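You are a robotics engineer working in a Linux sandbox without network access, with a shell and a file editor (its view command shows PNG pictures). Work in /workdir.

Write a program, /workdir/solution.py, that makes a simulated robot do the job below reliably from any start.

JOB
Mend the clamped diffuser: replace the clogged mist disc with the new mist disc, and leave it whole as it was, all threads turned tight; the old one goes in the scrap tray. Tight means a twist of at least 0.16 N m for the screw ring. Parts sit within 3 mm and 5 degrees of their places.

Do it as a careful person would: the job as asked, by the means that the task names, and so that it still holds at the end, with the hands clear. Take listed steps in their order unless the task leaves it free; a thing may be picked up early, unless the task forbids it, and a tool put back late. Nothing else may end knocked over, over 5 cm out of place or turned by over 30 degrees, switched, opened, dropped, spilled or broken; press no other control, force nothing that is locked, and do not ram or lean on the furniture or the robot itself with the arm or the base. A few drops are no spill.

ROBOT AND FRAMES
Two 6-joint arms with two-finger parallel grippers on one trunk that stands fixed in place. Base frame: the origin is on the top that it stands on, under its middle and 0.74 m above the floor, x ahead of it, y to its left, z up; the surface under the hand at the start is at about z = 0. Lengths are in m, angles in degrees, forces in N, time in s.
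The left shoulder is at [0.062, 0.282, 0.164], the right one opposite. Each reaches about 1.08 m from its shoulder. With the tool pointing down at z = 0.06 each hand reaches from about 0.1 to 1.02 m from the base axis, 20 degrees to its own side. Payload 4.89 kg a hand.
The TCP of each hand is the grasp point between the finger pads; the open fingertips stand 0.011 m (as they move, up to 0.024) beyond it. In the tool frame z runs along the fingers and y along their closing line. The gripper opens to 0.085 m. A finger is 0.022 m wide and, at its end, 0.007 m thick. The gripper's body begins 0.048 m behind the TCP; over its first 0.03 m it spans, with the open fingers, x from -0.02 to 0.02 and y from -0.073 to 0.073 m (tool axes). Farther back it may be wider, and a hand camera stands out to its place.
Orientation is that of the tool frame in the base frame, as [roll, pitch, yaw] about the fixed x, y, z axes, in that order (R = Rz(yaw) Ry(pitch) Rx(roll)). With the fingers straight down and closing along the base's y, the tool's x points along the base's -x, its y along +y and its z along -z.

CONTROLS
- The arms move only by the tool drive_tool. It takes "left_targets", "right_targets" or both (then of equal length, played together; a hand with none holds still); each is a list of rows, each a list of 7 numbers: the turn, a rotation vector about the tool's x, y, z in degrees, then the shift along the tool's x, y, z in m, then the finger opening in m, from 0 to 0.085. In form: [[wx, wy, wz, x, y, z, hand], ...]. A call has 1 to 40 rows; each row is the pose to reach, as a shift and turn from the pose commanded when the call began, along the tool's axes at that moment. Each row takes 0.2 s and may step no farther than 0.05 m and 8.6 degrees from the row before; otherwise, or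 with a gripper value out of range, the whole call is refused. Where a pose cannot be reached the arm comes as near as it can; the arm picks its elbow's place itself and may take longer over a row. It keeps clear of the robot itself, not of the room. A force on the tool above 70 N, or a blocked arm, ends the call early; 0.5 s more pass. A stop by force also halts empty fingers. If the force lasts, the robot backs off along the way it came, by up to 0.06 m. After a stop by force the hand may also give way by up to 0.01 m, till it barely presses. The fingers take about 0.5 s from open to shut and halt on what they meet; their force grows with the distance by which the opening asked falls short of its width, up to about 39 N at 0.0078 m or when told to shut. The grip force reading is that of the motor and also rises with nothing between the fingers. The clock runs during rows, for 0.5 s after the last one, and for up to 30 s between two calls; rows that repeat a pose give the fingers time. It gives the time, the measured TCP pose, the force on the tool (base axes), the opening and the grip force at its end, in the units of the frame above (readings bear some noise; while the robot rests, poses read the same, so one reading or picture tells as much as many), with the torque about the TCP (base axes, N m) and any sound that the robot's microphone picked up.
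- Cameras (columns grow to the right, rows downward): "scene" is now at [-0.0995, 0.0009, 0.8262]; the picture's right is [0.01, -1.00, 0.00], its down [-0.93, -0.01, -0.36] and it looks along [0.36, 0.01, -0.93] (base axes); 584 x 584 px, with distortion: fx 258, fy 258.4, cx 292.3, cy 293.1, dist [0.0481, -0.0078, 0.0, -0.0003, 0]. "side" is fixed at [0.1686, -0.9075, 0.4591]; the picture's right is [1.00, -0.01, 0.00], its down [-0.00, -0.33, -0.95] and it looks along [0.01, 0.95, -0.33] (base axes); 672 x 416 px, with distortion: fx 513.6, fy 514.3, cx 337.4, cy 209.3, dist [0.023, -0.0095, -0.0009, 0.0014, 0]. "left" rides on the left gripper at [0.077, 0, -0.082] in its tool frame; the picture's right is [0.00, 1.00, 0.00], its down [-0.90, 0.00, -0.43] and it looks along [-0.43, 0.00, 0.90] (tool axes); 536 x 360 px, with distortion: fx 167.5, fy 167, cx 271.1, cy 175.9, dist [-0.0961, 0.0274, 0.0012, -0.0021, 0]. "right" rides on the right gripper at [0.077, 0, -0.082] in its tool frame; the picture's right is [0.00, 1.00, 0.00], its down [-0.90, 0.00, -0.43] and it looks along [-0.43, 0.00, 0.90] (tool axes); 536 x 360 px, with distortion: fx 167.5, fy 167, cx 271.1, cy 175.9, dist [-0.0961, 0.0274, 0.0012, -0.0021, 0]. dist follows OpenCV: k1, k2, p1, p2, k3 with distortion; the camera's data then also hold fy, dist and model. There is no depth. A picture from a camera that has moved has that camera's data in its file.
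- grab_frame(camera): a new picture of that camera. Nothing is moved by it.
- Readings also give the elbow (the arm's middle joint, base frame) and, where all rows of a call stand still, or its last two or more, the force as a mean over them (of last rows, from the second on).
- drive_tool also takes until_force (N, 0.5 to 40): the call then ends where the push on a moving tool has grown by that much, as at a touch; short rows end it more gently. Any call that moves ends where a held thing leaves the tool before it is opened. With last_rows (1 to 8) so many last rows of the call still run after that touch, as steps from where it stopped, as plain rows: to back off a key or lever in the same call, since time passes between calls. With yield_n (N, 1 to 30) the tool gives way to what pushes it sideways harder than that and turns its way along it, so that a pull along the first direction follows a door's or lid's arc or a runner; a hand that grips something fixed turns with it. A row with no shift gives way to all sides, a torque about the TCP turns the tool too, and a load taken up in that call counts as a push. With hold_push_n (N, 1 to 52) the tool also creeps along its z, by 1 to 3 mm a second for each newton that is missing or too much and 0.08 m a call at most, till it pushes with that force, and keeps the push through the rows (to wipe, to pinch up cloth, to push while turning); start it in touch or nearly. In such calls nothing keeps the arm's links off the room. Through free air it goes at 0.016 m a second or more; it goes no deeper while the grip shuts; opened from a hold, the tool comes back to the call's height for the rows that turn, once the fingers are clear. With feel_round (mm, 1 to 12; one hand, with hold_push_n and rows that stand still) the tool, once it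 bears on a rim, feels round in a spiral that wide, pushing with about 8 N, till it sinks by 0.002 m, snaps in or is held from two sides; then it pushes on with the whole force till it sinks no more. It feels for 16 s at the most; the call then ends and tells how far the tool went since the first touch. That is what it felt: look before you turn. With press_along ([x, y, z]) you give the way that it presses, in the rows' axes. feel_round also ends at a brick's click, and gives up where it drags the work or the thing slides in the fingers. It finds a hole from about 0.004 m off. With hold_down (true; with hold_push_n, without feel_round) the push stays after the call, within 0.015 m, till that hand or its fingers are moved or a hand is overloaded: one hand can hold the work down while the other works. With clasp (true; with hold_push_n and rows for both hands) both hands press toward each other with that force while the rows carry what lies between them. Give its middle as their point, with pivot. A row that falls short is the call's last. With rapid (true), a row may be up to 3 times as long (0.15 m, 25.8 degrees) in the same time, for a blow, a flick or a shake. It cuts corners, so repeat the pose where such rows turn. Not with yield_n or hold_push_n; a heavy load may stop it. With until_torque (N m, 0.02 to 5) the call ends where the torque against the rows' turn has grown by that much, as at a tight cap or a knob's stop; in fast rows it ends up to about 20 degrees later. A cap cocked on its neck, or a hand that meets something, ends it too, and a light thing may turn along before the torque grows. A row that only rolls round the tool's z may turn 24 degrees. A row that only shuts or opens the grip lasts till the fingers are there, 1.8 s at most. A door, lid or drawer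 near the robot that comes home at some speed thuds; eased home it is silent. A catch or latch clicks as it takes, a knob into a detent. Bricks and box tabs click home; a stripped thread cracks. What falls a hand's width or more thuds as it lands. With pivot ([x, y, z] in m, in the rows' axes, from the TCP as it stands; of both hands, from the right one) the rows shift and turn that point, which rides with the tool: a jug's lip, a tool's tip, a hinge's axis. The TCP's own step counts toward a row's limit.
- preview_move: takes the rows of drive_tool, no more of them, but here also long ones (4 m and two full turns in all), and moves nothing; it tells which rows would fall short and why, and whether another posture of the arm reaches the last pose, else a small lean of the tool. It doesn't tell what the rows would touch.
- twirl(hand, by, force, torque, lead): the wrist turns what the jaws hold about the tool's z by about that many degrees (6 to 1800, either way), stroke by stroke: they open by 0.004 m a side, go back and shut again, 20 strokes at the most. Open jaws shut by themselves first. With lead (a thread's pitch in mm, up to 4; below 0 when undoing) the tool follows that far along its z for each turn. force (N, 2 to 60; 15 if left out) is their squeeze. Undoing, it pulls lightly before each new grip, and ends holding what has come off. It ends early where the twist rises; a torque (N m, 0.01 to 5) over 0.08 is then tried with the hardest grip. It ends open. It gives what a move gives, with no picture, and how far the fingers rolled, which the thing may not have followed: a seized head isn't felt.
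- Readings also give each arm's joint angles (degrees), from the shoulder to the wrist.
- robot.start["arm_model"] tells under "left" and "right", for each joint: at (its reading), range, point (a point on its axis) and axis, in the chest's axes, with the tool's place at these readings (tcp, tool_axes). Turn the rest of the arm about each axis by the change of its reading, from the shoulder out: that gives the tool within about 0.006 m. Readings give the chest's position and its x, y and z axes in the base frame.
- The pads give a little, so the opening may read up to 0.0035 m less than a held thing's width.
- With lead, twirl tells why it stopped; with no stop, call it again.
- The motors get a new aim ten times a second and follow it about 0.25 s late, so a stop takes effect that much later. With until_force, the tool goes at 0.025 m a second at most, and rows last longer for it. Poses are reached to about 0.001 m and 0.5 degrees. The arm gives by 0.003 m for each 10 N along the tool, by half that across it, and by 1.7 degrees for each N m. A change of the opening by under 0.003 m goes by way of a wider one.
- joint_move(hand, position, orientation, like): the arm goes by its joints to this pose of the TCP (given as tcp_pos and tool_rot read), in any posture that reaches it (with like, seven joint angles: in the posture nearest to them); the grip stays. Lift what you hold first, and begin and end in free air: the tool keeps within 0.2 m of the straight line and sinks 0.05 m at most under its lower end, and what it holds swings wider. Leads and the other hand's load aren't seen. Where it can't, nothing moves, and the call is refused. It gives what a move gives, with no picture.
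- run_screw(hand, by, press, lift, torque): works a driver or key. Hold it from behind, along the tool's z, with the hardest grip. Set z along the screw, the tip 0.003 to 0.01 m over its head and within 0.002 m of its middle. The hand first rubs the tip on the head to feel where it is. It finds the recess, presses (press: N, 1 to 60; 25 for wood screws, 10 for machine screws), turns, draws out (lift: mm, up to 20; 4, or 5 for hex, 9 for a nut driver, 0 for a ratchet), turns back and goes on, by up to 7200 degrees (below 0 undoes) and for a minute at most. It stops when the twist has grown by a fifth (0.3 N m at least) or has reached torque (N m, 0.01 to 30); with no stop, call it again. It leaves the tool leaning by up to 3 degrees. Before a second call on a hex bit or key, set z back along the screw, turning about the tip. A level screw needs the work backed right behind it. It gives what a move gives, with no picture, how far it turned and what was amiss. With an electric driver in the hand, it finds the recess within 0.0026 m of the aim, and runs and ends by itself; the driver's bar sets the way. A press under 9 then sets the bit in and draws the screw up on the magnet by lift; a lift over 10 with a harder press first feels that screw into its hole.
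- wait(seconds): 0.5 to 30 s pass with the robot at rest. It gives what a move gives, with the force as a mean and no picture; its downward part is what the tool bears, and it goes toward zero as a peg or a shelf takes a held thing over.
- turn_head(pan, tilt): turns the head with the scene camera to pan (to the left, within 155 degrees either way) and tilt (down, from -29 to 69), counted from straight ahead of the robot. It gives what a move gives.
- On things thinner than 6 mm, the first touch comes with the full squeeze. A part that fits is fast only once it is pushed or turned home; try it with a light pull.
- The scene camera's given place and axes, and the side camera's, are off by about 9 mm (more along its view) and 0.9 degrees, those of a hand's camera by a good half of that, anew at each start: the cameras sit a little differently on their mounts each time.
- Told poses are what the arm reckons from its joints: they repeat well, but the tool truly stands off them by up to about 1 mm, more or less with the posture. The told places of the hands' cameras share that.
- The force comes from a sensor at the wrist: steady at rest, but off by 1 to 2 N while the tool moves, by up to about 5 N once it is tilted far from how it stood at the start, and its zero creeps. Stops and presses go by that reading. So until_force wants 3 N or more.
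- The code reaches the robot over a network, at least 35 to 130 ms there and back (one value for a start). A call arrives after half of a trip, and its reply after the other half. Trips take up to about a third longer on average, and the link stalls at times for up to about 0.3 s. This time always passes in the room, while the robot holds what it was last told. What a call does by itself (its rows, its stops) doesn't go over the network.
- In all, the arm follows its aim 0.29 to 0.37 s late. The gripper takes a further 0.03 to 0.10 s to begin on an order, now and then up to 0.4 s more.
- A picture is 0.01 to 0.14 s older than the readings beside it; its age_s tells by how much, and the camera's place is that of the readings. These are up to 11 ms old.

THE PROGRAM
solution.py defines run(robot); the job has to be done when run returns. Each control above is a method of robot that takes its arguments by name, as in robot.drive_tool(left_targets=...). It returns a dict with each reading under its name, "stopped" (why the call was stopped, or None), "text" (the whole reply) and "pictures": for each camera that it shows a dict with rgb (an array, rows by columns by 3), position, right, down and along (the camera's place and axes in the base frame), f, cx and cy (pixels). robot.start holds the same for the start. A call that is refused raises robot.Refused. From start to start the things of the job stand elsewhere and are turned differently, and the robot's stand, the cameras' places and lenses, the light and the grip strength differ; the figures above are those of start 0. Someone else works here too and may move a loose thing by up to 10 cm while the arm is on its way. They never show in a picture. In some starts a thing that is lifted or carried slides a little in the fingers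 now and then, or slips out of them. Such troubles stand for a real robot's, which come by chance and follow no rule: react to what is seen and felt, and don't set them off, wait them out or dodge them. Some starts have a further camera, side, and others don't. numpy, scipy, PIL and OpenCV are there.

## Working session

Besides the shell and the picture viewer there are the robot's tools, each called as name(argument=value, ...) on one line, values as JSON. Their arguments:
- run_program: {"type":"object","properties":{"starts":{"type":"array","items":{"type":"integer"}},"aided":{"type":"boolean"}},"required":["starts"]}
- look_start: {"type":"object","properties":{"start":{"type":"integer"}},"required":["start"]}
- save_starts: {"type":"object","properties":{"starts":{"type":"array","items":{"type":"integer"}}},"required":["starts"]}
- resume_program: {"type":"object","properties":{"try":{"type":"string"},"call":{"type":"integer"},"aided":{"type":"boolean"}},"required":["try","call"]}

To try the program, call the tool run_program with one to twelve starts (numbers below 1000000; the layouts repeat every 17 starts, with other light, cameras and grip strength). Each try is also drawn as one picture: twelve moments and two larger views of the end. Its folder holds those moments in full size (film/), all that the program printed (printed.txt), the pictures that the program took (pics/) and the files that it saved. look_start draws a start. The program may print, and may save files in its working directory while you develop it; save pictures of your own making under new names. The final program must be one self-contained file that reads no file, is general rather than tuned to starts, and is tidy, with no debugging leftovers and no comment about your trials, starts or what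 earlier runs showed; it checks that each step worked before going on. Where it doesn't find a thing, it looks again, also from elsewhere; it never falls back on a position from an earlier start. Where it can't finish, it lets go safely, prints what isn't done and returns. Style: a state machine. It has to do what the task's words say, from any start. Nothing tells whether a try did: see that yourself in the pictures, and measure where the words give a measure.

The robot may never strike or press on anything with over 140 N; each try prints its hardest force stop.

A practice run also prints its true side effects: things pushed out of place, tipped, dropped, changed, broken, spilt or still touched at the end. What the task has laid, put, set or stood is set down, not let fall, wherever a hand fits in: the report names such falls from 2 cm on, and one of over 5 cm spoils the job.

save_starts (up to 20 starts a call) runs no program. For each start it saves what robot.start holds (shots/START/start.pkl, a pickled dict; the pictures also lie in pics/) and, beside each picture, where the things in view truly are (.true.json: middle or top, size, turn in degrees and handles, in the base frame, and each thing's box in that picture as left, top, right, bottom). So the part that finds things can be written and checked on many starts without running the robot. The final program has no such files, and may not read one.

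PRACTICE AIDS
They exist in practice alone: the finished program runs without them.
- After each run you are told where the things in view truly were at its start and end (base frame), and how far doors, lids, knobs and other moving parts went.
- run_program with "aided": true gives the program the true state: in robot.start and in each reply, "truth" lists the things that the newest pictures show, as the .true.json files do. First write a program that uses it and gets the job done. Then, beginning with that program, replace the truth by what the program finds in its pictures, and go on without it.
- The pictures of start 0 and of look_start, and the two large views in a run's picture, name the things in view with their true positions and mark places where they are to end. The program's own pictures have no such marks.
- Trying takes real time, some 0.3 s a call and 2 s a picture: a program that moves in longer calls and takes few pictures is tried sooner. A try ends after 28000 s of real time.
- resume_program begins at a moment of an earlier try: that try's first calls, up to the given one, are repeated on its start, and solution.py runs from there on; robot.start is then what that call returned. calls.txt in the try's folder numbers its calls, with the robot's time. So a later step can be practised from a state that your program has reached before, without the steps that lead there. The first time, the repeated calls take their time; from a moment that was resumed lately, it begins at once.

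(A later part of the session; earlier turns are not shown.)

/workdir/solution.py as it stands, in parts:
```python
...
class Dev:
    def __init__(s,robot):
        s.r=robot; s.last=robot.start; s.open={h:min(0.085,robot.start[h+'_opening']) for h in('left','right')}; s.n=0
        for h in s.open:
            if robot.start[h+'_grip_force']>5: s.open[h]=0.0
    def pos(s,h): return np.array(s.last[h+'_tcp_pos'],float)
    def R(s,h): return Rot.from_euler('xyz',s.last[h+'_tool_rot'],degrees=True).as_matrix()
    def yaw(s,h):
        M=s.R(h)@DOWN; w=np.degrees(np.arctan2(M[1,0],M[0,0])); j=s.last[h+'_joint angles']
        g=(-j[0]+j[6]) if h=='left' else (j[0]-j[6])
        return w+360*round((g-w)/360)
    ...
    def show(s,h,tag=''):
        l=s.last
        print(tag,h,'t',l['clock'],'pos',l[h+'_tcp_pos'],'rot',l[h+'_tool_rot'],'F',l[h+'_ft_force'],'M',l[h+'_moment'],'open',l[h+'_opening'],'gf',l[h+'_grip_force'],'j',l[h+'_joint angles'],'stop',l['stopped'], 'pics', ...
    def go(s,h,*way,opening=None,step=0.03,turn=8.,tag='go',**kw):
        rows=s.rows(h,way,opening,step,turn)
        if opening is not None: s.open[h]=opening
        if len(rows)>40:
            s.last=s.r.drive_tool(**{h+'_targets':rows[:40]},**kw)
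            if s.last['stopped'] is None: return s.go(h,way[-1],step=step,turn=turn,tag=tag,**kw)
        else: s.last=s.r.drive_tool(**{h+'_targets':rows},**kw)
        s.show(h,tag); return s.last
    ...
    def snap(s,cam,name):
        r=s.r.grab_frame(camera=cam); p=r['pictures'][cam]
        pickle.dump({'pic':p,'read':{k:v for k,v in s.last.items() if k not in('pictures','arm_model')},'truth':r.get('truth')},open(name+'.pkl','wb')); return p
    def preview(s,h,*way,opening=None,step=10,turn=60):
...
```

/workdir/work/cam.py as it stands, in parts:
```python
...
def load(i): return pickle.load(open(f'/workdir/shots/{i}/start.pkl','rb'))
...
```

```bash
cd /workdir/work; cat > p0_head.py <<'E'
"""Mends the clamped diffuser: the clogged mist disc is replaced with the new one.

A state machine leads through the job.  All things are found with the hand
cameras, which are calibrated on the diffuser itself.  The tools always point
down, so a hand's pose is (x, y, z, wrist), the wrist being the tool's turn
against the heading of its arm.  Lengths are in m, angles in degrees.
"""
from dataclasses import dataclass

import cv2
import numpy as np
from scipy import ndimage
from scipy.optimize import least_squares
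from scipy.spatial.distance import cdist
from scipy.spatial.transform import Rotation

E
cat > p1_geom.py <<'E'

# ------------------------------------------------------------ robot and room

SIGN = {"left": 1, "right": -1}
ARM_BASE = {side: np.array([0.06, 0.42 * sign]) for side, sign in SIGN.items()}
SHOULDER_Z, UPPER_ARM, FOREARM = 0.164, 0.425, 0.392
TOOL_OFFSET, WRIST_LENGTH, TOOL_LENGTH = 0.134, 0.1, 0.242
NEAREST, FARTHEST = 0.258, 0.86
WIDE_OPEN = 0.085
SAFE_Z = 0.33
AMPLE = 0.025


def pointing_down(yaw):
    return Rotation.from_euler("z", yaw, degrees=True).as_matrix() @ np.diag([-1.0, 1.0, -1.0])


def heading(side, xy):
    """The way an arm faces when its tool is over xy."""
    offset = np.asarray(xy)[..., :2] - ARM_BASE[side]
    distance = np.maximum(np.linalg.norm(offset, axis=-1), TOOL_OFFSET)
    return np.degrees(np.arctan2(offset[..., 1], offset[..., 0])
                      + SIGN[side] * np.arcsin(TOOL_OFFSET / distance))


def in_reach(side, xy):
    distance = np.linalg.norm(np.asarray(xy)[..., :2] - ARM_BASE[side], axis=-1)
    return (distance >= NEAREST) & (distance <= FARTHEST) & (np.abs(heading(side, xy)) < 150)


def resting_pose(side, outward):
    """A pose high above the table, with the arm turned away from the middle."""
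    angle = np.radians(SIGN[side] * outward)
    ahead = np.array([np.cos(angle), np.sin(angle)])
    inward = SIGN[side] * np.array([ahead[1], -ahead[0]])
    return np.r_[ARM_BASE[side] + 0.45 * ahead + TOOL_OFFSET * inward, 0.40, 0.0]


def fingertip_depth(opening):
    return 0.024 - 0.013 * (opening / WIDE_OPEN) ** 3


def arm_balls(side, poses, opening, load=None):
    """Balls that cover an arm and its load: centres (poses, balls, 3) and radii."""
    poses = np.atleast_2d(poses)
    up = np.array([0.0, 0.0, 1.0])

    def level(degrees):
        return np.c_[np.cos(np.radians(degrees)), np.sin(np.radians(degrees)), 0 * degrees]

    facing = heading(side, poses)
    ahead, inward = level(facing), level(facing - 90 * SIGN[side])
    across, closing = level(facing + poses[:, 3]), level(facing + poses[:, 3] + 90)
    tcp = poses[:, :3]
    shoulder = np.r_[ARM_BASE[side], SHOULDER_Z] + 0 * tcp
    wrist = tcp + TOOL_LENGTH * up - WRIST_LENGTH * ahead - TOOL_OFFSET * inward
    out, rise = ((wrist - shoulder) * ahead).sum(1), wrist[:, 2] - SHOULDER_Z
    span = np.hypot(out, rise)
    lean = np.arctan2(out, rise) - np.arccos(np.clip(
        (UPPER_ARM ** 2 + span ** 2 - FOREARM ** 2) / (2 * UPPER_ARM * span), -1, 1))
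    elbow = shoulder + UPPER_ARM * (np.sin(lean)[:, None] * ahead + np.cos(lean)[:, None] * up)
    links = [
        (shoulder + 0.06 * inward, shoulder + 0.155 * inward, 0.066, 3),
        (shoulder + 0.138 * inward, elbow + 0.138 * inward, 0.056, 9),
        (elbow + 0.155 * inward, elbow, 0.064, 4),
        (elbow, wrist, 0.044, 9),
        (wrist - 0.015 * inward, wrist + TOOL_OFFSET * inward, 0.045, 5),
        (wrist + TOOL_OFFSET * inward - 0.02 * ahead, tcp + TOOL_LENGTH * up, 0.045, 4),
        (tcp + 0.26 * up, tcp + 0.085 * up, 0.042, 6),
    ]
    balls = [(a + t * (b - a), radius) for a, b, radius, count in links for t in np.linspace(0, 1, count)]
    for way in (-1, 1):
        finger = tcp + way * opening / 2 * closing
        balls += [(finger + way * 0.002 * closing + (0.011 - fingertip_depth(opening)) * up, 0.011),
                  (finger + way * 0.006 * closing + 0.008 * up, 0.012),
                  (finger + way * 0.010 * closing + 0.030 * up, 0.016),
                  (tcp + way * (0.034 + opening / 4) * closing + 0.062 * up, 0.02),
                  (tcp + way * 0.085 * across + 0.098 * up, 0.028)]
    if load:
        balls.append((tcp - (load.grasp - load.radius * 0.7) * up, load.radius * 1.2))
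    return np.stack([centre for centre, _ in balls], axis=1), np.array([radius for _, radius in balls])


def post_distance(points, x, y, radius, top):
    """Signed distance from an upright cylinder that stands on the table."""
    aside = np.hypot(points[..., 0] - x, points[..., 1] - y) - radius
    above = points[..., 2] - top
    return np.hypot(np.maximum(aside, 0), np.maximum(above, 0)) + np.minimum(np.maximum(aside, above), 0)


def mast_distance(points):
    """Distance from the robot's camera mast: its foot, its bracket and its pole."""
    foot = post_distance(points, 0.0, 0.0, 0.05, 0.08)
    beyond = np.abs(points - [-0.02, 0.0, 0.1]) - [0.096, 0.029, 0.017]
    bracket = np.linalg.norm(np.maximum(beyond, 0), axis=-1) + np.minimum(beyond.max(-1), 0)
    root, way = np.array([-0.003, 0.0, 0.115]), np.array([-0.218, 0.0, 0.976])
    along = np.clip((points - root) @ way, 0, 0.7)
    pole = np.linalg.norm(points - root - along[..., None] * way, axis=-1) - 0.021
    head = np.linalg.norm(points - [-0.15, 0.0, 0.8], axis=-1) - 0.12
    return np.minimum.reduce([foot, bracket, pole, head])


class Room:
    """What stands in the arms' way: the robot, the job's things and other clutter."""

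    CELL = 0.01
    CORNER = np.array([-0.4, -0.8, 0.0])
    SHAPE = (110, 160, 45)

    def __init__(self):
        self.posts = {}
        self.arms = {}
        self.clutter = None
        self.bare = None

    def distance(self, points, ignore=()):
        """Distance of points from all that stands still."""
        found = [mast_distance(points)]
        found += [post_distance(points, *post) for name, post in self.posts.items() if name not in ignore]
        if self.clutter is not None:
            cells = np.moveaxis((points - self.CORNER) / self.CELL, -1, 0)
            found.append(ndimage.map_coordinates(self.clutter, cells, order=1, cval=1.0))
        return np.minimum.reduce(found)

    def clearance(self, side, poses, opening, load=None, ignore=(), other_pose=None):
        """For each pose, the gap between the arm and the nearest obstacle."""
        poses = np.atleast_2d(poses)
        other = "left" if side == "right" else "right"
        centres, radii = arm_balls(side, poses, opening, load)
        theirs, their_radii = arm_balls(other, self.arms[other] if other_pose is None else other_pose, WIDE_OPEN)
        to_arm = (cdist(centres.reshape(-1, 3), theirs[0]) - their_radii).min(1).reshape(centres.shape[:2])
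        gaps = np.minimum.reduce([self.distance(centres, ignore), to_arm,
                                  post_distance(centres, *ARM_BASE[other], 0.076, 0.1),
                                  post_distance(centres, *ARM_BASE[other], 0.064, 0.24)])
        return np.where(in_reach(side, poses), (gaps - radii).min(1), -1.0)

    def best_wrist(self, side, spot, opening, load=None, ignore=(), other_pose=None, near=0.0):
        """The wrist angle with most room for going down to spot, and that room."""
        wrists = np.arange(-105.0, 106.0, 15.0)
        lifts = (0.0, 0.02, 0.05, 0.09)
        poses = [[spot[0], spot[1], spot[2] + lift, wrist] for wrist in wrists for lift in lifts]
        gaps = self.clearance(side, poses, opening, load, ignore, other_pose).reshape(len(wrists), -1).min(1)
        best = np.argmax(np.minimum(gaps, AMPLE) - 1e-5 * np.abs(wrists - near))
        return wrists[best], gaps[best]

    def route(self, side, start, goal, opening, load=None):
        """A low, short and clear way from start to goal (up, across, down), or None."""
        lowest = max(start[2], goal[2])
        heights = [lowest] + [z for z in (0.11, 0.14, 0.17, 0.21, 0.27, SAFE_Z, 0.4) if z > lowest + 0.015]
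        at_ends = self.clearance(side, [start, goal], opening, load)
        detours = [np.array([x, y]) for x in (0.14, 0.22, 0.30, 0.40) for y in np.arange(-0.3, 0.31, 0.1)]
        best_cost, best = np.inf, None
        for via in [None] + detours:
            for z in heights:
                corners = [start, np.r_[start[:2], z, start[3]], np.r_[goal[:2], z, goal[3]], goal]
                if via is not None:
                    before, after = np.linalg.norm(via - start[:2]), np.linalg.norm(via - goal[:2])
                    corners.insert(2, np.r_[via, z, np.interp(before, [0, before + after], [start[3], goal[3]])])
                cost = np.linalg.norm(np.diff(np.array(corners)[:, :3], axis=0), axis=1).sum()
                if cost >= best_cost:
                    continue
                poses = np.array(subdivide(corners, 0.015, 10.0))
                gaps = self.clearance(side, poses, opening, load)
                cost += 0.5 * (np.maximum(1 - gaps / AMPLE, 0) ** 2).sum()
                if cost < best_cost and gaps.min() > min(0.004, at_ends.min() - 0.003):
                    best_cost, best = cost, corners
        return best


def subdivide(corners, step, turn):
    """Poses along the straight pieces between corners, the first corner left out."""
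    poses = []
    for a, b in zip(corners, corners[1:]):
        count = int(np.ceil(max(np.linalg.norm(b[:3] - a[:3]) / step, abs(b[3] - a[3]) / turn) - 1e-3))
        poses += [a + (b - a) * k / count for k in range(1, count + 1)]
    return poses or [corners[-1]]

E
cat > dev_aided.py <<'E'

import pickle
@dataclass(frozen=True)
class Part:
    name:str; radius:float; height:float; seated:float; grasp:float; squeeze:float; slack:float
CHIMNEY=Part('diffuser chimney',0.03,0.064,0.076,0.031,0.0075,0.018)
RING=Part('screw ring',0.023,0.022,0.079,0.0285,0.008,0.016)
OLD=Part('clogged mist disc',0.012,0.018,0.080,0.0335,0.007,0.012)
NEW=Part('mist disc',0.012,0.018,0.080,0.0335,0.007,0.016)
class Hand:
    def __init__(s,robot,side,room):
        s.robot,s.side,s.room=robot,side,room; s.reply=robot.start; s.opening=WIDE_OPEN; s.load=None
        s.aim=s.position; s.frame=s.rotation; s.room.arms[side]=s.pose; s.n=0
    def read(s,n): return s.reply[f'{s.side}_{n}']
    @property
    def position(s): return np.array(s.read('tcp_pos'),float)
    @property
    def rotation(s): return Rotation.from_euler('xyz',s.read('tool_rot'),degrees=True).as_matrix()
    @property
    def pose(s): return np.r_[s.position,SIGN[s.side]*s.read('joint angles')[6]]
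    def note(s,reply,aim=None,frame=None):
        s.reply=reply
        if aim is None or reply['stopped'] or np.linalg.norm(aim-s.position)>0.003:
            s.aim,s.frame=s.position,s.rotation
            if reply['stopped'] is None and aim is not None: print('   !! short by',(s.position-aim).round(4),reply['text'].split('\n')[-1][:200])
        else:
            s.aim=aim+0.25*(s.position-aim)
            s.frame=frame@Rotation.from_rotvec(0.25*Rotation.from_matrix(frame.T@s.rotation).as_rotvec()).as_matrix()
        s.room.arms[s.side]=s.pose
    def drive(s,poses,**kw):
        poses=list(poses)
        while poses:
            rows=[]
            for p in poses[:40]:
                fr=pointing_down(heading(s.side,p)+p[3]); turn=Rotation.from_matrix(s.frame.T@fr).as_rotvec(degrees=True)
                if np.linalg.norm(turn)>170: break
                rows.append([float(v) for v in (*turn,*(s.frame.T@(p[:3]-s.aim)),s.opening)]); last=(p[:3],fr)
            poses=poses[len(rows):]
            s.note(s.robot.drive_tool(**{s.side+'_targets':rows},**kw),*last)
            if s.reply['stopped']: return False
        return True
    def follow(s,corners,step=0.035,**kw):
        out=[]
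        for p in subdivide([s.pose]+list(corners),step,6.):
            prev=out[-1] if out else s.pose
            n=int(np.ceil(abs(heading(s.side,p)+p[3]-heading(s.side,prev)-prev[3])/7.5)) or 1
            out+=[prev+(p-prev)*k/n for k in range(1,n+1)]
        return s.drive(out,**kw)
    def travel(s,goal):
        t=time.process_time()
        r=s.room.route(s.side,s.pose,np.array(goal,float),max(s.opening,s.read('opening')),s.load)
        if r is None: raise RuntimeError(f'no route {s.pose} {goal}')
        ok=s.follow(r[1:]); 
        if len(r)>4 or not ok: print('   travel',s.side,np.round(r[2],3),'->',np.round(goal,3),ok,s.reply['stopped'],'cpu %.1f'%(time.process_time()-t))
        return ok
    def grip(s,o):
        s.opening=o; s.note(s.robot.drive_tool(**{s.side+'_targets':[[0,0,0,0,0,0,float(o)]]}),s.aim,s.frame)
    def show(s,tag):
        print(tag,s.side,'t',s.reply['clock'],s.pose.round(4),'F',s.read('ft_force'),'M',s.read('moment'),'o',s.read('opening'),'g',s.read('grip_force'),(s.reply['stopped'] or '')[:110])
    def snap(s,tag):
        r=s.robot.grab_frame(camera=s.side); COUNT[0]+=1
        pickle.dump({'pic':r['pictures'][s.side],'side':s.side,'read':{k:v for k,v in s.reply.items() if k not in('pictures','arm_model','truth')},'truth':r['truth']},open(f'{COUNT[0]:03d}_{tag}.pkl','wb'))
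        for t in r['truth']:
            if 'centre' in t and t['name']!='scrap tray':
                TRUE[t['name']]=t
            elif 'top' in t: TRUE['tray']=t
        if s.load: t=TRUE[s.load.name]; print('   in hand',tag,((np.array(t['centre'])-s.position)@s.rotation*1000).round(1),'tilt',t['tilt'],'o',s.read('opening'))
import time
COUNT=[0]; TRUE={}
def run(robot):
    room=Room(); H={k:Hand(robot,k,room) for k in SIGN}
    for t in robot.start['truth']:
        TRUE[t['name'] if 'top' not in t else 'tray']=t
    for h in H.values():
        h.follow([np.r_[h.pose[:2],0.4,h.pose[3]]]); 
    order=sorted(H.values(),key=lambda h:-SIGN[h.side]*h.pose[1])
    for h in order: h.travel(resting_pose(h.side,20))
    for h in H.values():
        sg=SIGN[h.side]
        for k,p in enumerate(([0.42,0.27*sg,0.38,0],[0.21,0.13*sg,0.35,-10*sg],[0.21,0.13*sg,0.35,-115*sg])):
            h.follow([np.array(p,float)]); h.snap(f'survey{k}')
        h.follow([np.array([0.35,0.25*sg,0.38,-40*sg]),resting_pose(h.side,20)])
    X=np.array(TRUE[CHIMNEY.name]['centre'][:2])
    g=np.stack(np.meshgrid(*[np.arange(n) for n in Room.SHAPE],indexing='ij'),-1)*Room.CELL+Room.CORNER; occ=np.zeros(Room.SHAPE,bool)
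    if 'kitchen roll' in TRUE: occ|=post_distance(g,*TRUE['kitchen roll']['centre'][:2],0.056,0.23)<0
    if 'leaflet' in TRUE:
        t=TRUE['leaflet']; a=np.radians(t['yaw']); d=g[...,:2]-t['centre'][:2]; u=d@[np.cos(a),np.sin(a)]; v=d@[-np.sin(a),np.cos(a)]
        occ|=(abs(u)<0.21)&(abs(v)<0.097)&(g[...,2]<(v+0.1)*1.4+0.01)
    room.clutter=ndimage.distance_transform_edt(~occ)*Room.CELL-0.005
    room.posts={'body':(*X,0.043,0.083),CHIMNEY.name:(*X,0.03,0.14),'tray':(*TRUE['tray']['top'][:2],0.08,0.025)}
    if NEW.name in TRUE: room.posts[NEW.name]=(*TRUE[NEW.name]['centre'][:2],0.012,0.018)
    main=H['left' if X[1]>0 else 'right']; far=H['right' if X[1]>0 else 'left']
    def calib(h,top,tag):
        w,gap=room.best_wrist(h.side,[*X,0.107],0.07,ignore=('body',CHIMNEY.name,RING.name,OLD.name,NEW.name)); print('wrist',h.side,w,gap)
        for k,(z,ww) in enumerate(((0.11,0),(0.04,-135),(0.04,-45),(0.04,45),(0.04,135))):
            h.travel([*X,top+z,ww]); h.snap(f'{tag}{k}')
        return w
    def pick(h,part,xy,foot,w):
        h.grip(2*part.radius+part.slack)
        h.travel([*xy,foot+part.height+0.045,w]); h.snap('hover_'+part.name.replace(' ','_'))
        t=TRUE[part.name]
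        if np.linalg.norm(np.array(t['centre'][:2])-xy)>0.004:
            print('MOVED',part.name,xy,t); xy=np.array(t['centre'][:2]); room.posts[part.name]=(*xy,part.radius,foot+part.height)
            if not in_reach(h.side,xy): raise RuntimeError('moved out of reach')
            w,_=room.best_wrist(h.side,[*xy,foot+part.grasp],h.opening,ignore=(part.name,)); return pick(h,part,xy,foot,w)
        xy=np.array(t['centre'][:2])
        h.follow([np.r_[xy,foot+part.grasp,w]],step=0.01,until_force=10); h.grip(2*part.radius-part.squeeze); h.show('gripped '+part.name)
        h.load=part; room.posts.pop(part.name,None); h.snap('gripped_'+part.name.replace(' ','_'))
    def lift(h,dz):
        ok=h.follow([h.pose+[0,0,dz,0]],step=0.01); h.snap('lifted_'+h.load.name.replace(' ','_'))
        if not ok: h.show('LIFT STOP'); lost(h)
    def lost(h):
        part=h.load; h.load=None; h.note(robot.wait(seconds=2)); h.grip(WIDE_OPEN); h.snap('lost'); h.follow([np.r_[h.pose[:2],0.25,h.pose[3]]]); h.snap('lost'); raise RuntimeError(f'LOST {TRUE[part.name]}')
    def put(h,xy,foot,w,release=True,above=0.02):
        part=h.load
        if not h.travel([*xy,foot+part.grasp+above,w]): h.show('CARRY STOP'); lost(h)
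        h.snap('over_'+part.name.replace(' ','_'))
        for k in range(3):
            h.follow([np.r_[xy,foot+part.grasp-0.004,w]],step=0.002,until_force=6); h.show('down, left %.1f'%(1000*(h.position[2]-foot-part.grasp)))
            if h.position[2]<foot+part.grasp+0.0015: break
        h.snap('down_'+part.name.replace(' ','_'))
        if release: letgo(h,xy,foot)
    def letgo(h,xy,foot):
        part=h.load; h.grip(2*part.radius+part.slack); h.load=None; h.follow([np.r_[xy,foot+part.height+0.045,h.pose[3]]],step=0.02); h.snap('placed_'+part.name.replace(' ','_'))
        room.posts[part.name]=(*xy,part.radius,foot+part.height); print('   placed',TRUE[part.name])
    def spot(h,part):
        best=None
        for r in (0.11,0.14,0.17):
            for a in range(0,360,20):
                p=X+r*np.array([np.cos(np.radians(a)),np.sin(np.radians(a))])
                if not in_reach(h.side,p) or p[0]<0.03 or p[0]>0.27: continue
                w,gap=room.best_wrist(h.side,[*p,part.grasp],WIDE_OPEN,part)
                sc=min(gap,0.03)+min(float(room.distance(np.array([[*p,0.01]]))[0]),0.08)-0.05*r
                if best is None or sc>best[0]: best=(sc,p,w,gap)
        print('spot',best); return best[1],best[2]
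    try:
        W=calib(main,0.14,'cal')
        pick(main,CHIMNEY,X,CHIMNEY.seated,W); room.posts[RING.name]=(*X,0.023,0.101); lift(main,0.045)
        pc,wc=spot(main,CHIMNEY); put(main,pc,0,wc)
        pick(main,RING,X,RING.seated,W)
        for k in range(3):
            main.note(robot.twirl(hand=main.side,by=-1260,force=25,lead=-2)); main.show('twirl '+str([main.reply.get(k) for k in('fingers rolled','strokes')]))
            if main.reply['stopped']: break
        main.opening=0.046-RING.squeeze; main.snap('off'); room.posts[OLD.name]=(*X,0.012,0.098); lift(main,0.02)
        pr,wr=spot(main,RING); put(main,pr,0,wr)
        pick(main,OLD,X,OLD.seated,W); lift(main,0.025)
        T=np.array(TRUE['tray']['top'][:2]); wt,gap=room.best_wrist(main.side,[*T,0.0375],0.04,OLD,ignore=('tray',)); put(main,T,0.004,wt,above=0.045)
        main.travel([*X,0.14,W]); main.snap('bare')
        D=np.array(TRUE[NEW.name]['centre'][:2]); h=main; Wn=W
        wd,gap=room.best_wrist(main.side,[*D,NEW.grasp],0.04,ignore=(NEW.name,)); print('disc gap main',gap)
        if gap<0.01:
            gaps=[room.best_wrist(far.side,[*D,NEW.grasp],0.04,ignore=(NEW.name,),other_pose=resting_pose(main.side,o)) for o in (20,50,80,110)]; print(gaps)
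            k=int(np.argmax([min(g[1],AMPLE)-0.001*i for i,g in enumerate(gaps)])); wd=gaps[k][0]
            main.travel(resting_pose(main.side,20)); main.follow([resting_pose(main.side,o) for o in (20,50,80,110)[:k+1]]); h=far; Wn=calib(far,0.1,'calfar')
        pick(h,NEW,D,0,wd); lift(h,0.03); put(h,X,NEW.seated,Wn)
        if h is far:
            far.travel(resting_pose(far.side,20)); main.follow([resting_pose(main.side,o) for o in (20,50,80,110)[:k+1][::-1]])
        pick(main,RING,pr,0,wr); lift(main,0.03); put(main,X,RING.seated+0.005,W,release=False,above=0.025)
        for k in range(3):
            main.note(robot.twirl(hand=main.side,by=1260,force=25,lead=2,torque=0.22)); main.show('twirl '+str([main.reply.get(k) for k in('fingers rolled','strokes')])); print(main.reply['stopped'])
            if main.reply['stopped']: break
        main.opening=main.read('opening'); letgo(main,X,RING.seated)
        pick(main,CHIMNEY,pc,0,wc); lift(main,0.03); put(main,X,CHIMNEY.seated,W,above=0.04)
        main.travel(resting_pose(main.side,20))
    except RuntimeError as e:
        print('FAILED',e)
E
cat p0_head.py p1_geom.py dev_aided.py > ../solution.py
```

```text
(no output)
```

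run_program(starts=[3], aided=true)

```text
start 3: the program crashed; ended at 234 s after 76 calls; force stops 0; side effects: mist disc old is still touched; picture: runs/007_start3/film.png
truly, at the start (base frame, m): mist disc middle [0.063, 0.298, 0.009], turned -77.0 degrees; screw ring middle [0.07, 0.1, 0.09], turned -90.0 degrees; diffuser chimney middle [0.07, 0.1, 0.108], turned -90.0 degrees; clogged mist disc middle [0.07, 0.1, 0.089], turned -90.0 degrees; scrap tray top [0.12, -0.18, 0.004], turned -94.0 degrees; kitchen roll middle [0.46, 0.41, 0.115], turned -50.0 degrees; leaflet middle [0.339, 0.022, 0.133], turned -105.0 degrees
truly, at the end (base frame, m): mist disc middle [0.063, 0.298, 0.009], turned -77.0 degrees; screw ring middle [0.14, -0.021, 0.011], turned -164.0 degrees; diffuser chimney middle [0.177, 0.19, 0.032], turned -58.0 degrees; clogged mist disc middle [0.122, -0.146, 0.114], turned -70.0 degrees; scrap tray top [0.12, -0.18, 0.004], turned -94.0 degrees; scrap tray middle [0.12, -0.18, 0.013], turned -94.0 degrees; leaflet middle [0.339, 0.022, 0.133], turned -105.0 degrees
  in hand over_screw_ring [-0.1  0.  17.9] tilt 1 o 0.046
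down, left 0.6 left t 217.3 [ 1.404e-01 -2.110e-02  2.910e-02 -7.490e+01] F [0.2, -0.7, 0.5] M [0.1, 0.02, 0.03] o 0.046 g 26.8 stopped in row 13 (left hand): the force on the tool changed by as much as was asked; the commanded pose now l
   in hand down_screw_ring [-0.2 -0.3 18.1] tilt 1 o 0.046
   placed {'name': 'screw ring', 'centre': [0.14, -0.021, 0.011], 'size': [0.046, 0.046, 0.022], 'yaw': -164.0, 'tilt': 0, 'foot_top_z': [0.0, 0.022]}
gripped clogged mist disc left t 227.9 [0.07   0.1    0.1137 0.    ] F [0.0, -0.1, 0.2] M [0.03, 0.0, 0.01] o 0.0237 g 16.1 
   in hand gripped_clogged_mist_disc [ 0.  -0.  24.7] tilt 0 o 0.0237
   in hand lifted_clogged_mist_disc [-0.1 -0.  25.2] tilt 0 o 0.0237
   !! short by [0.0026 0.0337 0.0562] chest axes: [[1.0, 0.0, 0.0], [0.0, 1.0, 0.0], [0.0, 0.0, 1.0]]
   travel left [0.14  0.1   0.139 5.988] -> [ 0.12  -0.18   0.082 30.   ] True None cpu 0.5
   in hand over_clogged_mist_disc [-0.   0.4 24.7] tilt 0 o 0.0237
   !! short by [0.0008 0.024  0.0754] chest axes: [[1.0, 0.0, 0.0], [0.0, 1.0, 0.0], [0.0, 0.0, 1.0]]
Traceback (most recent call last):
  File "solution.py", line 340, in run
    T=np.array(TRUE['tray']['top'][:2]); wt,gap=room.best_wrist(main.side,[*T,0.0375],0.04,OLD,ignore=('tray',)); put(main,T,0.004,wt,above=0.045)
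                                                                                                                  ~~~^^^^^^^^^^^^^^^^^^^^^^^^^^^^^
  File "solution.py", line 312, in put
    h.follow([np.r_[xy,foot+part.grasp-0.004,w]],step=0.002,until_force=6); h.show('down, left %.1f'%(1000*(h.position[2]-foot-part.grasp)))
    ~~~~~~~~^^^^^^^^^^^^^^^^^^^^^^^^^^^^^^^^^^^^^^^^^^^^^^^^^^^^^^^^^^^^^^
  File "solution.py", line 241, in follow
    return s.drive(out,**kw)
           ~~~~~~~^^^^^^^^^^
  File "solution.py", line 232, in drive
    s.note(s.robot.drive_tool(**{s.side+'_targets':rows},**kw),*last)
           ~~~~~~~~~~~~~~~~~~^^^^^^^^^^^^^^^^^^^^^^^^^^^^^^^^^
Refused: row 1 steps farther than a row can; nothing moved
```

```bash
cd /workdir; cut -c1-250 runs/007_start3/printed.txt
```

```text
wrist left 0.0 0.03541815773387652
gripped diffuser chimney left t 81.2 [0.0702 0.0996 0.1078 0.1   ] F [-0.2, -0.3, 1.4] M [0.06, 0.05, 0.0] o 0.0601 g 18.5 
   in hand gripped_diffuser_chimney [ 0.4 -0.  -0.2] tilt 0 o 0.0601
   in hand lifted_diffuser_chimney [ 0.1 -0.2 -0.8] tilt 0 o 0.0601
spot (np.float64(0.10030510693626497), array([0.17724622, 0.18999027]), np.float64(0.0), np.float64(0.027305106936264974))
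   in hand over_diffuser_chimney [ 0.4  0.  -0.7] tilt 0 o 0.0601
down, left 0.9 left t 89.9 [0.1777 0.1895 0.0319 0.2   ] F [-0.3, -0.2, 0.5] M [0.03, -0.06, 0.0] o 0.0601 g 18.5 stopped in row 12 (left hand): the force on the tool changed by as much as was asked; the commanded pose now l
   in hand down_diffuser_chimney [ 0.9  0.1 -0.1] tilt 0 o 0.0601
   placed {'name': 'diffuser chimney', 'centre': [0.177, 0.19, 0.032], 'size': [0.06, 0.06, 0.064], 'yaw': -58.0, 'tilt': 0, 'foot_top_z': [0.0, 0.064]}
gripped screw ring left t 100.7 [0.0697 0.1008 0.1074 0.2   ] F [0.0, -0.5, -0.4] M [0.1, -0.06, -0.04] o 0.046 g 20.3 
   in hand gripped_screw_ring [-0.8 -0.1 17.4] tilt 0 o 0.046
twirl [-870.0, 6] left t 169.0 [7.020e-02 1.000e-01 1.122e-01 1.498e+02] F [0.1, -0.1, -0.7] M [0.0, 0.03, -0.01] o 0.0681 g 0.1 
twirl [-360.0, 3] left t 201.8 [7.020e-02 9.970e-02 1.193e-01 1.503e+02] F [0.6, -0.5, -0.8] M [0.05, 0.1, 0.0] o 0.046 g 26.6 it has come off its thread and is still held
   in hand off [-0.4  0.3 17.3] tilt 1 o 0.046
   in hand lifted_screw_ring [ 0.  -0.2 17.7] tilt 1 o 0.046
spot (np.float64(0.07955797709896333), array([ 0.14      , -0.02124356]), np.float64(-75.0), np.float64(0.006557977098963334))
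   travel left [ 0.14   0.1    0.21  67.749] -> [ 1.4e-01 -2.1e-02  4.8e-02 -7.5e+01] True None cpu 0.2
   in hand over_screw_ring [-0.1  0.  17.9] tilt 1 o 0.046
down, left 0.6 left t 217.3 [ 1.404e-01 -2.110e-02  2.910e-02 -7.490e+01] F [0.2, -0.7, 0.5] M [0.1, 0.02, 0.03] o 0.046 g 26.8 stopped in row 13 (left hand): the force on the tool changed by as much as was asked; the commanded pose now l
   in hand down_screw_ring [-0.2 -0.3 18.1] tilt 1 o 0.046
   placed {'name': 'screw ring', 'centre': [0.14, -0.021, 0.011], 'size': [0.046, 0.046, 0.022], 'yaw': -164.0, 'tilt': 0, 'foot_top_z': [0.0, 0.022]}
gripped clogged mist disc left t 227.9 [0.07   0.1    0.1137 0.    ] F [0.0, -0.1, 0.2] M [0.03, 0.0, 0.01] o 0.0237 g 16.1 
   in hand gripped_clogged_mist_disc [ 0.  -0.  24.7] tilt 0 o 0.0237
   in hand lifted_clogged_mist_disc [-0.1 -0.  25.2] tilt 0 o 0.0237
   !! short by [0.0026 0.0337 0.0562] chest axes: [[1.0, 0.0, 0.0], [0.0, 1.0, 0.0], [0.0, 0.0, 1.0]]
   travel left [0.14  0.1   0.139 5.988] -> [ 0.12  -0.18   0.082 30.   ] True None cpu 0.5
   in hand over_clogged_mist_disc [-0.   0.4 24.7] tilt 0 o 0.0237
   !! short by [0.0008 0.024  0.0754] chest axes: [[1.0, 0.0, 0.0], [0.0, 1.0, 0.0], [0.0, 0.0, 1.0]]
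Traceback (most recent call last):
  File "solution.py", line 340, in run
    T=np.array(TRUE['tray']['top'][:2]); wt,gap=room.best_wrist(main.side,[*T,0.0375],0.04,OLD,ignore=('tray',)); put(main,T,0.004,wt,above=0.045)
                                                                                                                  ~~~^^^^^^^^^^^^^^^^^^^^^^^^^^^^^
  File "solution.py", line 312, in put
    h.follow([np.r_[xy,foot+part.grasp-0.004,w]],step=0.002,until_force=6); h.show('down, left %.1f'%(1000*(h.position[2]-foot-part.grasp)))
    ~~~~~~~~^^^^^^^^^^^^^^^^^^^^^^^^^^^^^^^^^^^^^^^^^^^^^^^^^^^^^^^^^^^^^^
  File "solution.py", line 241, in follow
    return s.drive(out,**kw)
           ~~~~~~~^^^^^^^^^^
  File "solution.py", line 232, in drive
    s.note(s.robot.drive_tool(**{s.side+'_targets':rows},**kw),*last)
           ~~~~~~~~~~~~~~~~~~^^^^^^^^^^^^^^^^^^^^^^^^^^^^^^^^^
Refused: row 1 steps farther than a row can; nothing moved
```

```bash
cd /workdir/work; python3 - <<'E'
s=open('dev_aided.py').read()
s=s.replace("""        h.follow([np.array([0.35,0.25*sg,0.38,-40*sg]),resting_pose(h.side,20)])
""","""        h.follow([np.array([0.35,0.25*sg,0.38,-40*sg])]+[resting_pose(h.side,o) for o in (20,45,70,95)],step=0.048)
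""")
s=s.replace("""        W=calib(main,0.14,'cal')""","""        unpark(main); W=calib(main,0.14,'cal')""")
s=s.replace("""    def calib(""","""    def unpark(h): h.follow([resting_pose(h.side,o) for o in (70,45,20)],step=0.048)
    def park(h): h.travel(resting_pose(h.side,20)); h.follow([resting_pose(h.side,o) for o in (45,70,95)],step=0.048)
    def calib(""")
a=s.index("            gaps=[room.best_wrist(far.side"); b=s.index("        pick(h,NEW")
s=s[:a]+"""            park(main); unpark(far); wd,gap=room.best_wrist(far.side,[*D,NEW.grasp],0.04,ignore=(NEW.name,)); print('disc gap far',gap); h=far; Wn=calib(far,0.1,'calfar')
"""+s[b:]
s=s.replace("""far.travel(resting_pose(far.side,20)); main.follow([resting_pose(main.side,o) for o in (20,50,80,110)[:k+1][::-1]])""","park(far); unpark(main)")
s=s.replace("import pickle\n","import pickle\nnp.set_printoptions(suppress=True,linewidth=200)\n")
s=s.replace("reply['text'].split('\\n')[-1][:200])","[l[:200] for l in reply['text'].split('\\n') if 'short' in l])")
s=s.replace("print('   placed',TRUE[part.name])","print('   placed',TRUE[part.name]['centre'],TRUE[part.name]['tilt'])")
s=s.replace("for r in (0.11,0.14,0.17):","for r in (0.11,0.14,0.17,0.2):").replace("p[0]>0.27","p[0]>0.3")
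s=s.replace("if not in_reach(h.side,p) or p[0]<0.03 or p[0]>0.3: continue","if not in_reach(h.side,p) or not (0.0<p[0]<(0.3 if X[1]>0 else 0.25)): continue")
open('dev_aided.py','w').write(s)
E
cat p0_head.py p1_geom.py dev_aided.py > ../solution.py
```

```text
(no output)
```

run_program(starts=[1,3,4,12], aided=true)

```text
start 1: the program ran to its end; ended at 483 s after 151 calls; force stops 0; side effects: none; picture: runs/008_start1/film.png
truly, at the start (base frame, m): mist disc middle [0.211, 0.233, 0.009], turned 60.0 degrees; screw ring middle [0.12, 0.05, 0.09], turned -90.0 degrees; diffuser chimney middle [0.12, 0.05, 0.108], turned -90.0 degrees; scrap tray top [0.17, -0.23, 0.004], turned -94.0 degrees; kitchen roll middle [0.51, 0.36, 0.115], turned -50.0 degrees; leaflet middle [0.428, 0.007, 0.133], turned -105.0 degrees
truly, at the end (base frame, m): mist disc middle [0.12, 0.05, 0.089], turned 60.0 degrees; screw ring middle [0.12, 0.05, 0.09], turned 72.0 degrees; diffuser chimney middle [0.121, 0.05, 0.108], turned -86.0 degrees; clogged mist disc middle [0.17, -0.231, 0.013], turned -39.0 degrees; scrap tray top [0.17, -0.23, 0.004], turned -94.0 degrees; kitchen roll middle [0.51, 0.36, 0.115], turned -50.0 degrees; bean tin middle [0.1, -1.07, 0.025], turned -82.0 degrees
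.9] M [-0.02, -0.01, 0.02] o 0.0236 g 17.6 stopped in row 4 (right hand): the force on the tool changed by as much as was asked; the commanded pose now l
   in hand down_mist_disc [-0.2 -0.3 26.8] tilt 0 o 0.0236
   placed [0.12, 0.05, 0.089] 0
   !! short by [-0.0014 -0.0008 -0.0026] []
   !! short by [-0.0016 -0.0013 -0.0029] []
   !! short by [ 0.0026 -0.0016  0.    ] []
gripped screw ring left t 340.4 [  0.1921  -0.0721   0.0288 -29.9   ] F [0.0, -0.2, 0.9] M [0.01, 0.01, 0.0] o 0.0456 g 21.7 
   in hand gripped_screw_ring [ 0.1 -0.1 17.8] tilt 0 o 0.0456
   in hand lifted_screw_ring [-0.2 -0.1 13.6] tilt 1 o 0.0456
   in hand over_screw_ring [ 0.5 -0.2 13.2] tilt 1 o 0.0456
down, left -2.4 left t 349.9 [  0.1196   0.0503   0.1101 -60.3   ] F [0.1, -0.7, 1.3] M [0.14, 0.08, 0.0] o 0.0456 g 22.2 stopped in row 15 (left hand): the force on the tool changed by as much as was asked; the commanded pose now l
   in hand down_screw_ring [ 0.   0.4 14.1] tilt 0 o 0.0456
twirl [990.0, 7] left t 418.8 [   0.1195    0.0503    0.1054 -150.    ] F [0.0, -0.4, 0.3] M [0.04, 0.0, -0.01] o 0.0676 g 0.0 
None
twirl [102.0, 3] left t 444.8 [  0.1196   0.0501   0.1052 -16.6   ] F [-0.2, 0.0, -0.1] M [0.0, -0.02, 0.0] o 0.0679 g 0.1 the twist at the wrist rose to the torque asked for
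the twist at the wrist rose to the torque asked for
   placed [0.12, 0.05, 0.09] 0
gripped diffuser chimney left t 456.8 [0.253  0.0971 0.0312 0.1   ] F [0.0, -1.0, 1.2] M [0.14, -0.01, 0.0] o 0.0595 g 18.1 
   in hand gripped_diffuser_chimney [-0.8  0.5 -0.8] tilt 0 o 0.0595
   in hand lifted_diffuser_chimney [-0.1  0.1 -0.9] tilt 0 o 0.0595
   in hand over_diffuser_chimney [ 0.2  0.1 -1.2] tilt 0 o 0.0595
down, left 4.6 left t 469.2 [  0.1199   0.0499   0.1116 -60.1   ] F [0.4, 0.1, 1.0] M [-0.06, 0.05, 0.0] o 0.0595 g 17.5 stopped in row 20 (left hand): the force on the tool changed by as much as was asked; the commanded pose now l
down, left 4.7 left t 470.5 [  0.1199   0.0498   0.1117 -59.8   ] F [-0.4, -0.5, 1.0] M [0.03, -0.06, -0.01] o 0.0595 g 16.8 stopped in row 3 (left hand): the force on the tool changed by as much as was asked; the commanded pose now li
down, left 4.6 left t 471.8 [  0.1204   0.05     0.1116 -60.2   ] F [-0.3, -0.9, 1.4] M [0.13, -0.08, -0.01] o 0.0595 g 17.4 stopped in row 4 (left hand): the force on the tool changed by as much as was asked; the commanded pose now li
   in hand down_diffuser_chimney [0.3 0.5 3.6] tilt 0 o 0.0595
   placed [0.121, 0.05, 0.108] 0

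start 3: the program ran to its end; ended at 476 s after 151 calls; force stops 0; side effects: none; picture: runs/008_start3/film.png
truly, at the start (base frame, m): mist disc middle [0.063, 0.298, 0.009], turned -77.0 degrees; screw ring middle [0.07, 0.1, 0.09], turned -90.0 degrees; diffuser chimney middle [0.07, 0.1, 0.108], turned -90.0 degrees; clogged mist disc middle [0.07, 0.1, 0.089], turned -90.0 degrees; scrap tray top [0.12, -0.18, 0.004], turned -94.0 degrees; kitchen roll middle [0.46, 0.41, 0.115], turned -50.0 degrees; leaflet middle [0.339, 0.022, 0.133], turned -105.0 degrees
truly, at the end (base frame, m): mist disc middle [0.063, 0.298, 0.009], turned -77.0 degrees; screw ring middle [0.07, 0.1, 0.091], turned -88.0 degrees; diffuser chimney middle [0.071, 0.099, 0.108], turned -90.0 degrees; clogged mist disc middle [0.12, -0.18, 0.013], turned -98.0 degrees; scrap tray top [0.12, -0.18, 0.004], turned -94.0 degrees; kitchen roll middle [0.46, 0.41, 0.115], turned -50.0 degrees; bean tin middle [0.05, -1.02, 0.025], turned -82.0 degrees
.6   10.   124.8] tilt 0 o 0.0169
down, left -1.4 right t 311.2 [ 0.0695  0.0994  0.1121 14.8   ] F [-0.1, 0.3, 0.5] M [0.02, -0.02, 0.01] o 0.0169 g 0.0 stopped in row 12 (right hand): the force on the tool changed by as much as was asked; the commanded pose now 
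   in hand down_mist_disc [-198.2   10.5  103.5] tilt 0 o 0.0169
   placed [0.063, 0.298, 0.009] 0
   !! short by [ 0.0008 -0.0001 -0.003 ] []
gripped screw ring left t 342.8 [  0.1399  -0.0207   0.0296 -75.    ] F [-0.3, -0.3, 2.5] M [0.11, 0.02, 0.02] o 0.046 g 21.2 
   in hand gripped_screw_ring [-0.1  0.2 18.6] tilt 0 o 0.046
   in hand lifted_screw_ring [-0.1  0.4 18.6] tilt 1 o 0.046
   in hand over_screw_ring [-0.2 -0.3 18.9] tilt 0 o 0.046
down, left 2.7 left t 352.8 [0.0701 0.0999 0.1152 0.1   ] F [-0.2, -1.1, 0.4] M [0.14, -0.02, 0.02] o 0.046 g 20.9 stopped in row 13 (left hand): the force on the tool changed by as much as was asked; the commanded pose now l
down, left 2.7 left t 354.0 [0.0701 0.1    0.1152 0.1   ] F [-0.3, -0.8, 1.2] M [0.13, -0.02, 0.03] o 0.046 g 21.1 stopped in row 3 (left hand): the force on the tool changed by as much as was asked; the commanded pose now li
down, left 2.6 left t 355.2 [0.0702 0.0999 0.1151 0.    ] F [-0.3, -0.8, 1.0] M [0.1, -0.02, 0.02] o 0.046 g 20.8 stopped in row 3 (left hand): the force on the tool changed by as much as was asked; the commanded pose now li
   in hand down_screw_ring [ 0.1 -0.1 19.1] tilt 0 o 0.046
twirl [1050.0, 7] left t 422.8 [   0.0702    0.0998    0.1103 -150.2   ] F [0.0, -0.5, -0.1] M [0.04, 0.02, 0.01] o 0.0681 g 0.0 
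None
twirl [19.0, 2] left t 445.8 [ 0.07    0.0998  0.1109 -1.3   ] F [-0.1, -1.0, 0.8] M [0.13, 0.0, -0.02] o 0.0681 g 0.1 the twist at the wrist rose to the torque asked for
the twist at the wrist rose to the torque asked for
   placed [0.07, 0.1, 0.091] 0
gripped diffuser chimney left t 457.3 [ 0.1776  0.1893  0.0308 -0.1   ] F [0.6, -0.8, 0.0] M [0.12, 0.13, 0.01] o 0.0595 g 15.9 
   in hand gripped_diffuser_chimney [-0.5 -0.1 -1.2] tilt 0 o 0.0595
   in hand lifted_diffuser_chimney [-0.9  0.1 -1.4] tilt 0 o 0.0595
   in hand over_diffuser_chimney [-1.2  0.2 -0.7] tilt 0 o 0.0595
down, left -0.2 left t 467.4 [0.0704 0.0992 0.1068 0.1   ] F [0.4, -1.2, 0.7] M [0.11, 0.06, 0.02] o 0.0595 g 16.2 stopped in row 22 (left hand): the force on the tool changed by as much as was asked; the commanded pose now l
   in hand down_diffuser_chimney [-0.4  0.4 -1.2] tilt 0 o 0.0595
   placed [0.071, 0.099, 0.108] 0

start 4: the program ran to its end; ended at 477 s after 149 calls; force stops 0; side effects: none; picture: runs/008_start4/film.png
truly, at the start (base frame, m): mist disc middle [0.264, -0.387, 0.009], turned 28.0 degrees; screw ring middle [0.08, -0.15, 0.09], turned 90.0 degrees; diffuser chimney middle [0.08, -0.15, 0.108], turned 90.0 degrees; clogged mist disc middle [0.08, -0.15, 0.089], turned 90.0 degrees; scrap tray top [0.03, 0.13, 0.004], turned 86.0 degrees
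truly, at the end (base frame, m): mist disc middle [0.264, -0.387, 0.009], turned 28.0 degrees; screw ring middle [0.08, -0.15, 0.09], turned 91.0 degrees; diffuser chimney middle [0.081, -0.15, 0.108], turned 91.0 degrees; clogged mist disc middle [0.024, 0.134, 0.013], turned 113.0 degrees; scrap tray top [0.03, 0.13, 0.004], turned 86.0 degrees
799 -0.1501  0.1124  0.1   ] F [0.2, 0.6, 0.8] M [-0.04, 0.03, 0.0] o 0.0168 g 0.0 stopped in row 13 (left hand): the force on the tool changed by as much as was asked; the commanded pose now l
   in hand down_mist_disc [-277.9  113.1  103.4] tilt 0 o 0.0168
   placed [0.264, -0.387, 0.009] 0
gripped screw ring right t 342.6 [ 0.2096 -0.0406  0.0294  0.1   ] F [-0.1, 0.5, -0.2] M [-0.09, -0.01, 0.0] o 0.0456 g 34.2 
   in hand gripped_screw_ring [-0.7  0.  18.4] tilt 0 o 0.0456
   in hand lifted_screw_ring [-0.8 -0.1 18.3] tilt 0 o 0.0456
   in hand over_screw_ring [-0.2 -0.2 18.4] tilt 0 o 0.0456
down, left 2.6 right t 351.4 [ 0.0798 -0.1503  0.1151 -0.3   ] F [0.6, -0.2, 0.7] M [-0.05, 0.08, 0.01] o 0.0456 g 34.0 stopped in row 14 (right hand): the force on the tool changed by as much as was asked; the commanded pose now 
down, left 2.6 right t 352.6 [ 0.0798 -0.1503  0.1151 -0.3   ] F [0.6, -0.4, 0.7] M [0.01, 0.04, 0.0] o 0.0456 g 34.3 stopped in row 3 (right hand): the force on the tool changed by as much as was asked; the commanded pose now l
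down, left 2.6 right t 353.8 [ 0.0799 -0.1503  0.1151 -0.1   ] F [0.1, 0.0, 0.3] M [-0.06, 0.0, 0.0] o 0.0456 g 34.0 stopped in row 3 (right hand): the force on the tool changed by as much as was asked; the commanded pose now l
   in hand down_screw_ring [-0.3  0.1 19.1] tilt 0 o 0.0456
twirl [1050.0, 7] right t 423.7 [   0.08     -0.1503    0.1105 -149.1   ] F [-0.5, 0.4, -0.1] M [-0.07, -0.06, 0.0] o 0.0677 g 0.1 
None
twirl [17.0, 2] right t 446.2 [ 0.0799 -0.1501  0.1106 -0.4   ] F [0.2, 0.3, -0.6] M [-0.06, 0.02, 0.0] o 0.0677 g 0.1 the twist at the wrist rose to the torque asked for
the twist at the wrist rose to the torque asked for
   placed [0.08, -0.15, 0.09] 0
gripped diffuser chimney right t 457.9 [ 0.2198 -0.1498  0.031  -0.    ] F [0.2, 0.5, 0.3] M [-0.08, 0.03, 0.0] o 0.0592 g 34.3 
   in hand gripped_diffuser_chimney [-0.1 -0.3 -1. ] tilt 0 o 0.0592
   in hand lifted_diffuser_chimney [-0.   0.2 -1.3] tilt 0 o 0.0592
   in hand over_diffuser_chimney [ 0.1  0.4 -1.3] tilt 0 o 0.0592
down, left 0.2 right t 467.9 [ 0.0806 -0.1497  0.1072  0.2   ] F [0.2, 0.0, 1.0] M [0.05, 0.01, -0.01] o 0.0592 g 33.5 stopped in row 23 (right hand): the force on the tool changed by as much as was asked; the commanded pose now 
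   in hand down_diffuser_chimney [-0.8  0.1 -0.8] tilt 0 o 0.0592
   placed [0.081, -0.15, 0.108] 0
   travel right [ 0.22 -0.2   0.4   0.  ] -> [ 0.529 -0.448  0.4    0.   ] True None cpu 0.0

start 12: the program ran to its end; ended at 417 s after 133 calls; force stops 0; side effects: none; picture: runs/008_start12/film.png
truly, at the start (base frame, m): mist disc middle [0.171, 0.174, 0.009], turned 77.0 degrees; screw ring middle [0.07, 0.1, 0.09], turned -90.0 degrees; diffuser chimney middle [0.07, 0.1, 0.108], turned -90.0 degrees; clogged mist disc middle [0.07, 0.1, 0.089], turned -90.0 degrees; scrap tray top [0.12, -0.18, 0.004], turned -94.0 degrees; kitchen roll middle [0.46, 0.41, 0.115], turned -50.0 degrees; leaflet middle [0.369, -0.016, 0.133], turned -85.0 degrees
truly, at the end (base frame, m): mist disc middle [0.07, 0.1, 0.089], turned 92.0 degrees; screw ring middle [0.07, 0.1, 0.09], turned -97.0 degrees; diffuser chimney middle [0.07, 0.1, 0.108], turned -90.0 degrees; clogged mist disc middle [0.119, -0.181, 0.013], turned -98.0 degrees; scrap tray top [0.12, -0.18, 0.004], turned -94.0 degrees; kitchen roll middle [0.46, 0.41, 0.115], turned -50.0 degrees; bean tin middle [0.05, -1.02, 0.025], turned -82.0 degrees
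, left 2.8 left t 272.0 [ 0.0704  0.0998  0.1163 -0.1   ] F [0.9, -0.3, 1.1] M [0.0, 0.06, 0.0] o 0.0236 g 17.5 stopped in row 4 (left hand): the force on the tool changed by as much as was asked; the commanded pose now li
   in hand down_mist_disc [ 0.3 -0.2 27.3] tilt 0 o 0.0236
   placed [0.07, 0.1, 0.089] 0
gripped screw ring left t 282.1 [0.1798 0.1002 0.0286 0.    ] F [0.9, -0.3, 0.4] M [0.03, 0.11, 0.0] o 0.046 g 21.4 
   in hand gripped_screw_ring [ 0.3 -0.7 17.6] tilt 0 o 0.046
   in hand lifted_screw_ring [-0.1 -0.3 17.8] tilt 0 o 0.046
   in hand over_screw_ring [-0.4  0.1 17.4] tilt 0 o 0.046
down, left 2.1 left t 290.5 [ 0.0699  0.1002  0.1146 -0.1   ] F [1.0, -0.5, 1.4] M [0.03, 0.09, 0.02] o 0.046 g 22.0 stopped in row 14 (left hand): the force on the tool changed by as much as was asked; the commanded pose now l
down, left 2.0 left t 291.9 [ 0.07    0.1001  0.1145 -0.2   ] F [0.7, -0.6, 0.9] M [0.02, 0.06, 0.0] o 0.046 g 21.4 stopped in row 4 (left hand): the force on the tool changed by as much as was asked; the commanded pose now li
down, left 2.0 left t 293.1 [ 0.07    0.1001  0.1145 -0.1   ] F [0.6, -0.7, 1.0] M [0.13, 0.08, 0.03] o 0.046 g 21.4 stopped in row 3 (left hand): the force on the tool changed by as much as was asked; the commanded pose now li
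   in hand down_screw_ring [-0.1 -0.  18.5] tilt 0 o 0.046
twirl [1050.0, 7] left t 361.5 [   0.0704    0.0993    0.1092 -149.3   ] F [0.6, -0.2, -0.1] M [0.03, 0.09, -0.01] o 0.068 g 0.0 
None
twirl [37.0, 2] left t 385.4 [ 0.07    0.0995  0.1096 47.    ] F [0.4, 0.2, 0.0] M [-0.02, 0.07, 0.0] o 0.0684 g 0.1 the twist at the wrist rose to the torque asked for
the twist at the wrist rose to the torque asked for
   placed [0.07, 0.1, 0.09] 0
   travel left [ 0.14   0.1    0.146 21.094] -> [  0.177   0.01    0.109 -15.   ] True None cpu 0.0
gripped diffuser chimney left t 398.3 [  0.1767   0.0093   0.0313 -15.    ] F [0.6, -0.2, 0.5] M [0.06, 0.11, 0.0] o 0.0597 g 21.5 
   in hand gripped_diffuser_chimney [-0.4  0.2 -0.7] tilt 0 o 0.0597
   in hand lifted_diffuser_chimney [-0.4  0.1 -1. ] tilt 0 o 0.0597
   in hand over_diffuser_chimney [-0.4 -0.4 -0.5] tilt 0 o 0.0597
down, left 0.2 left t 408.3 [ 0.0707  0.0992  0.1072 -0.2   ] F [1.3, -0.3, 0.7] M [0.01, 0.13, 0.0] o 0.0597 g 21.4 stopped in row 23 (left hand): the force on the tool changed by as much as was asked; the commanded pose now l
   in hand down_diffuser_chimney [ 0.6  0.6 -0.8] tilt 0 o 0.0597
   placed [0.07, 0.1, 0.108] 0
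```

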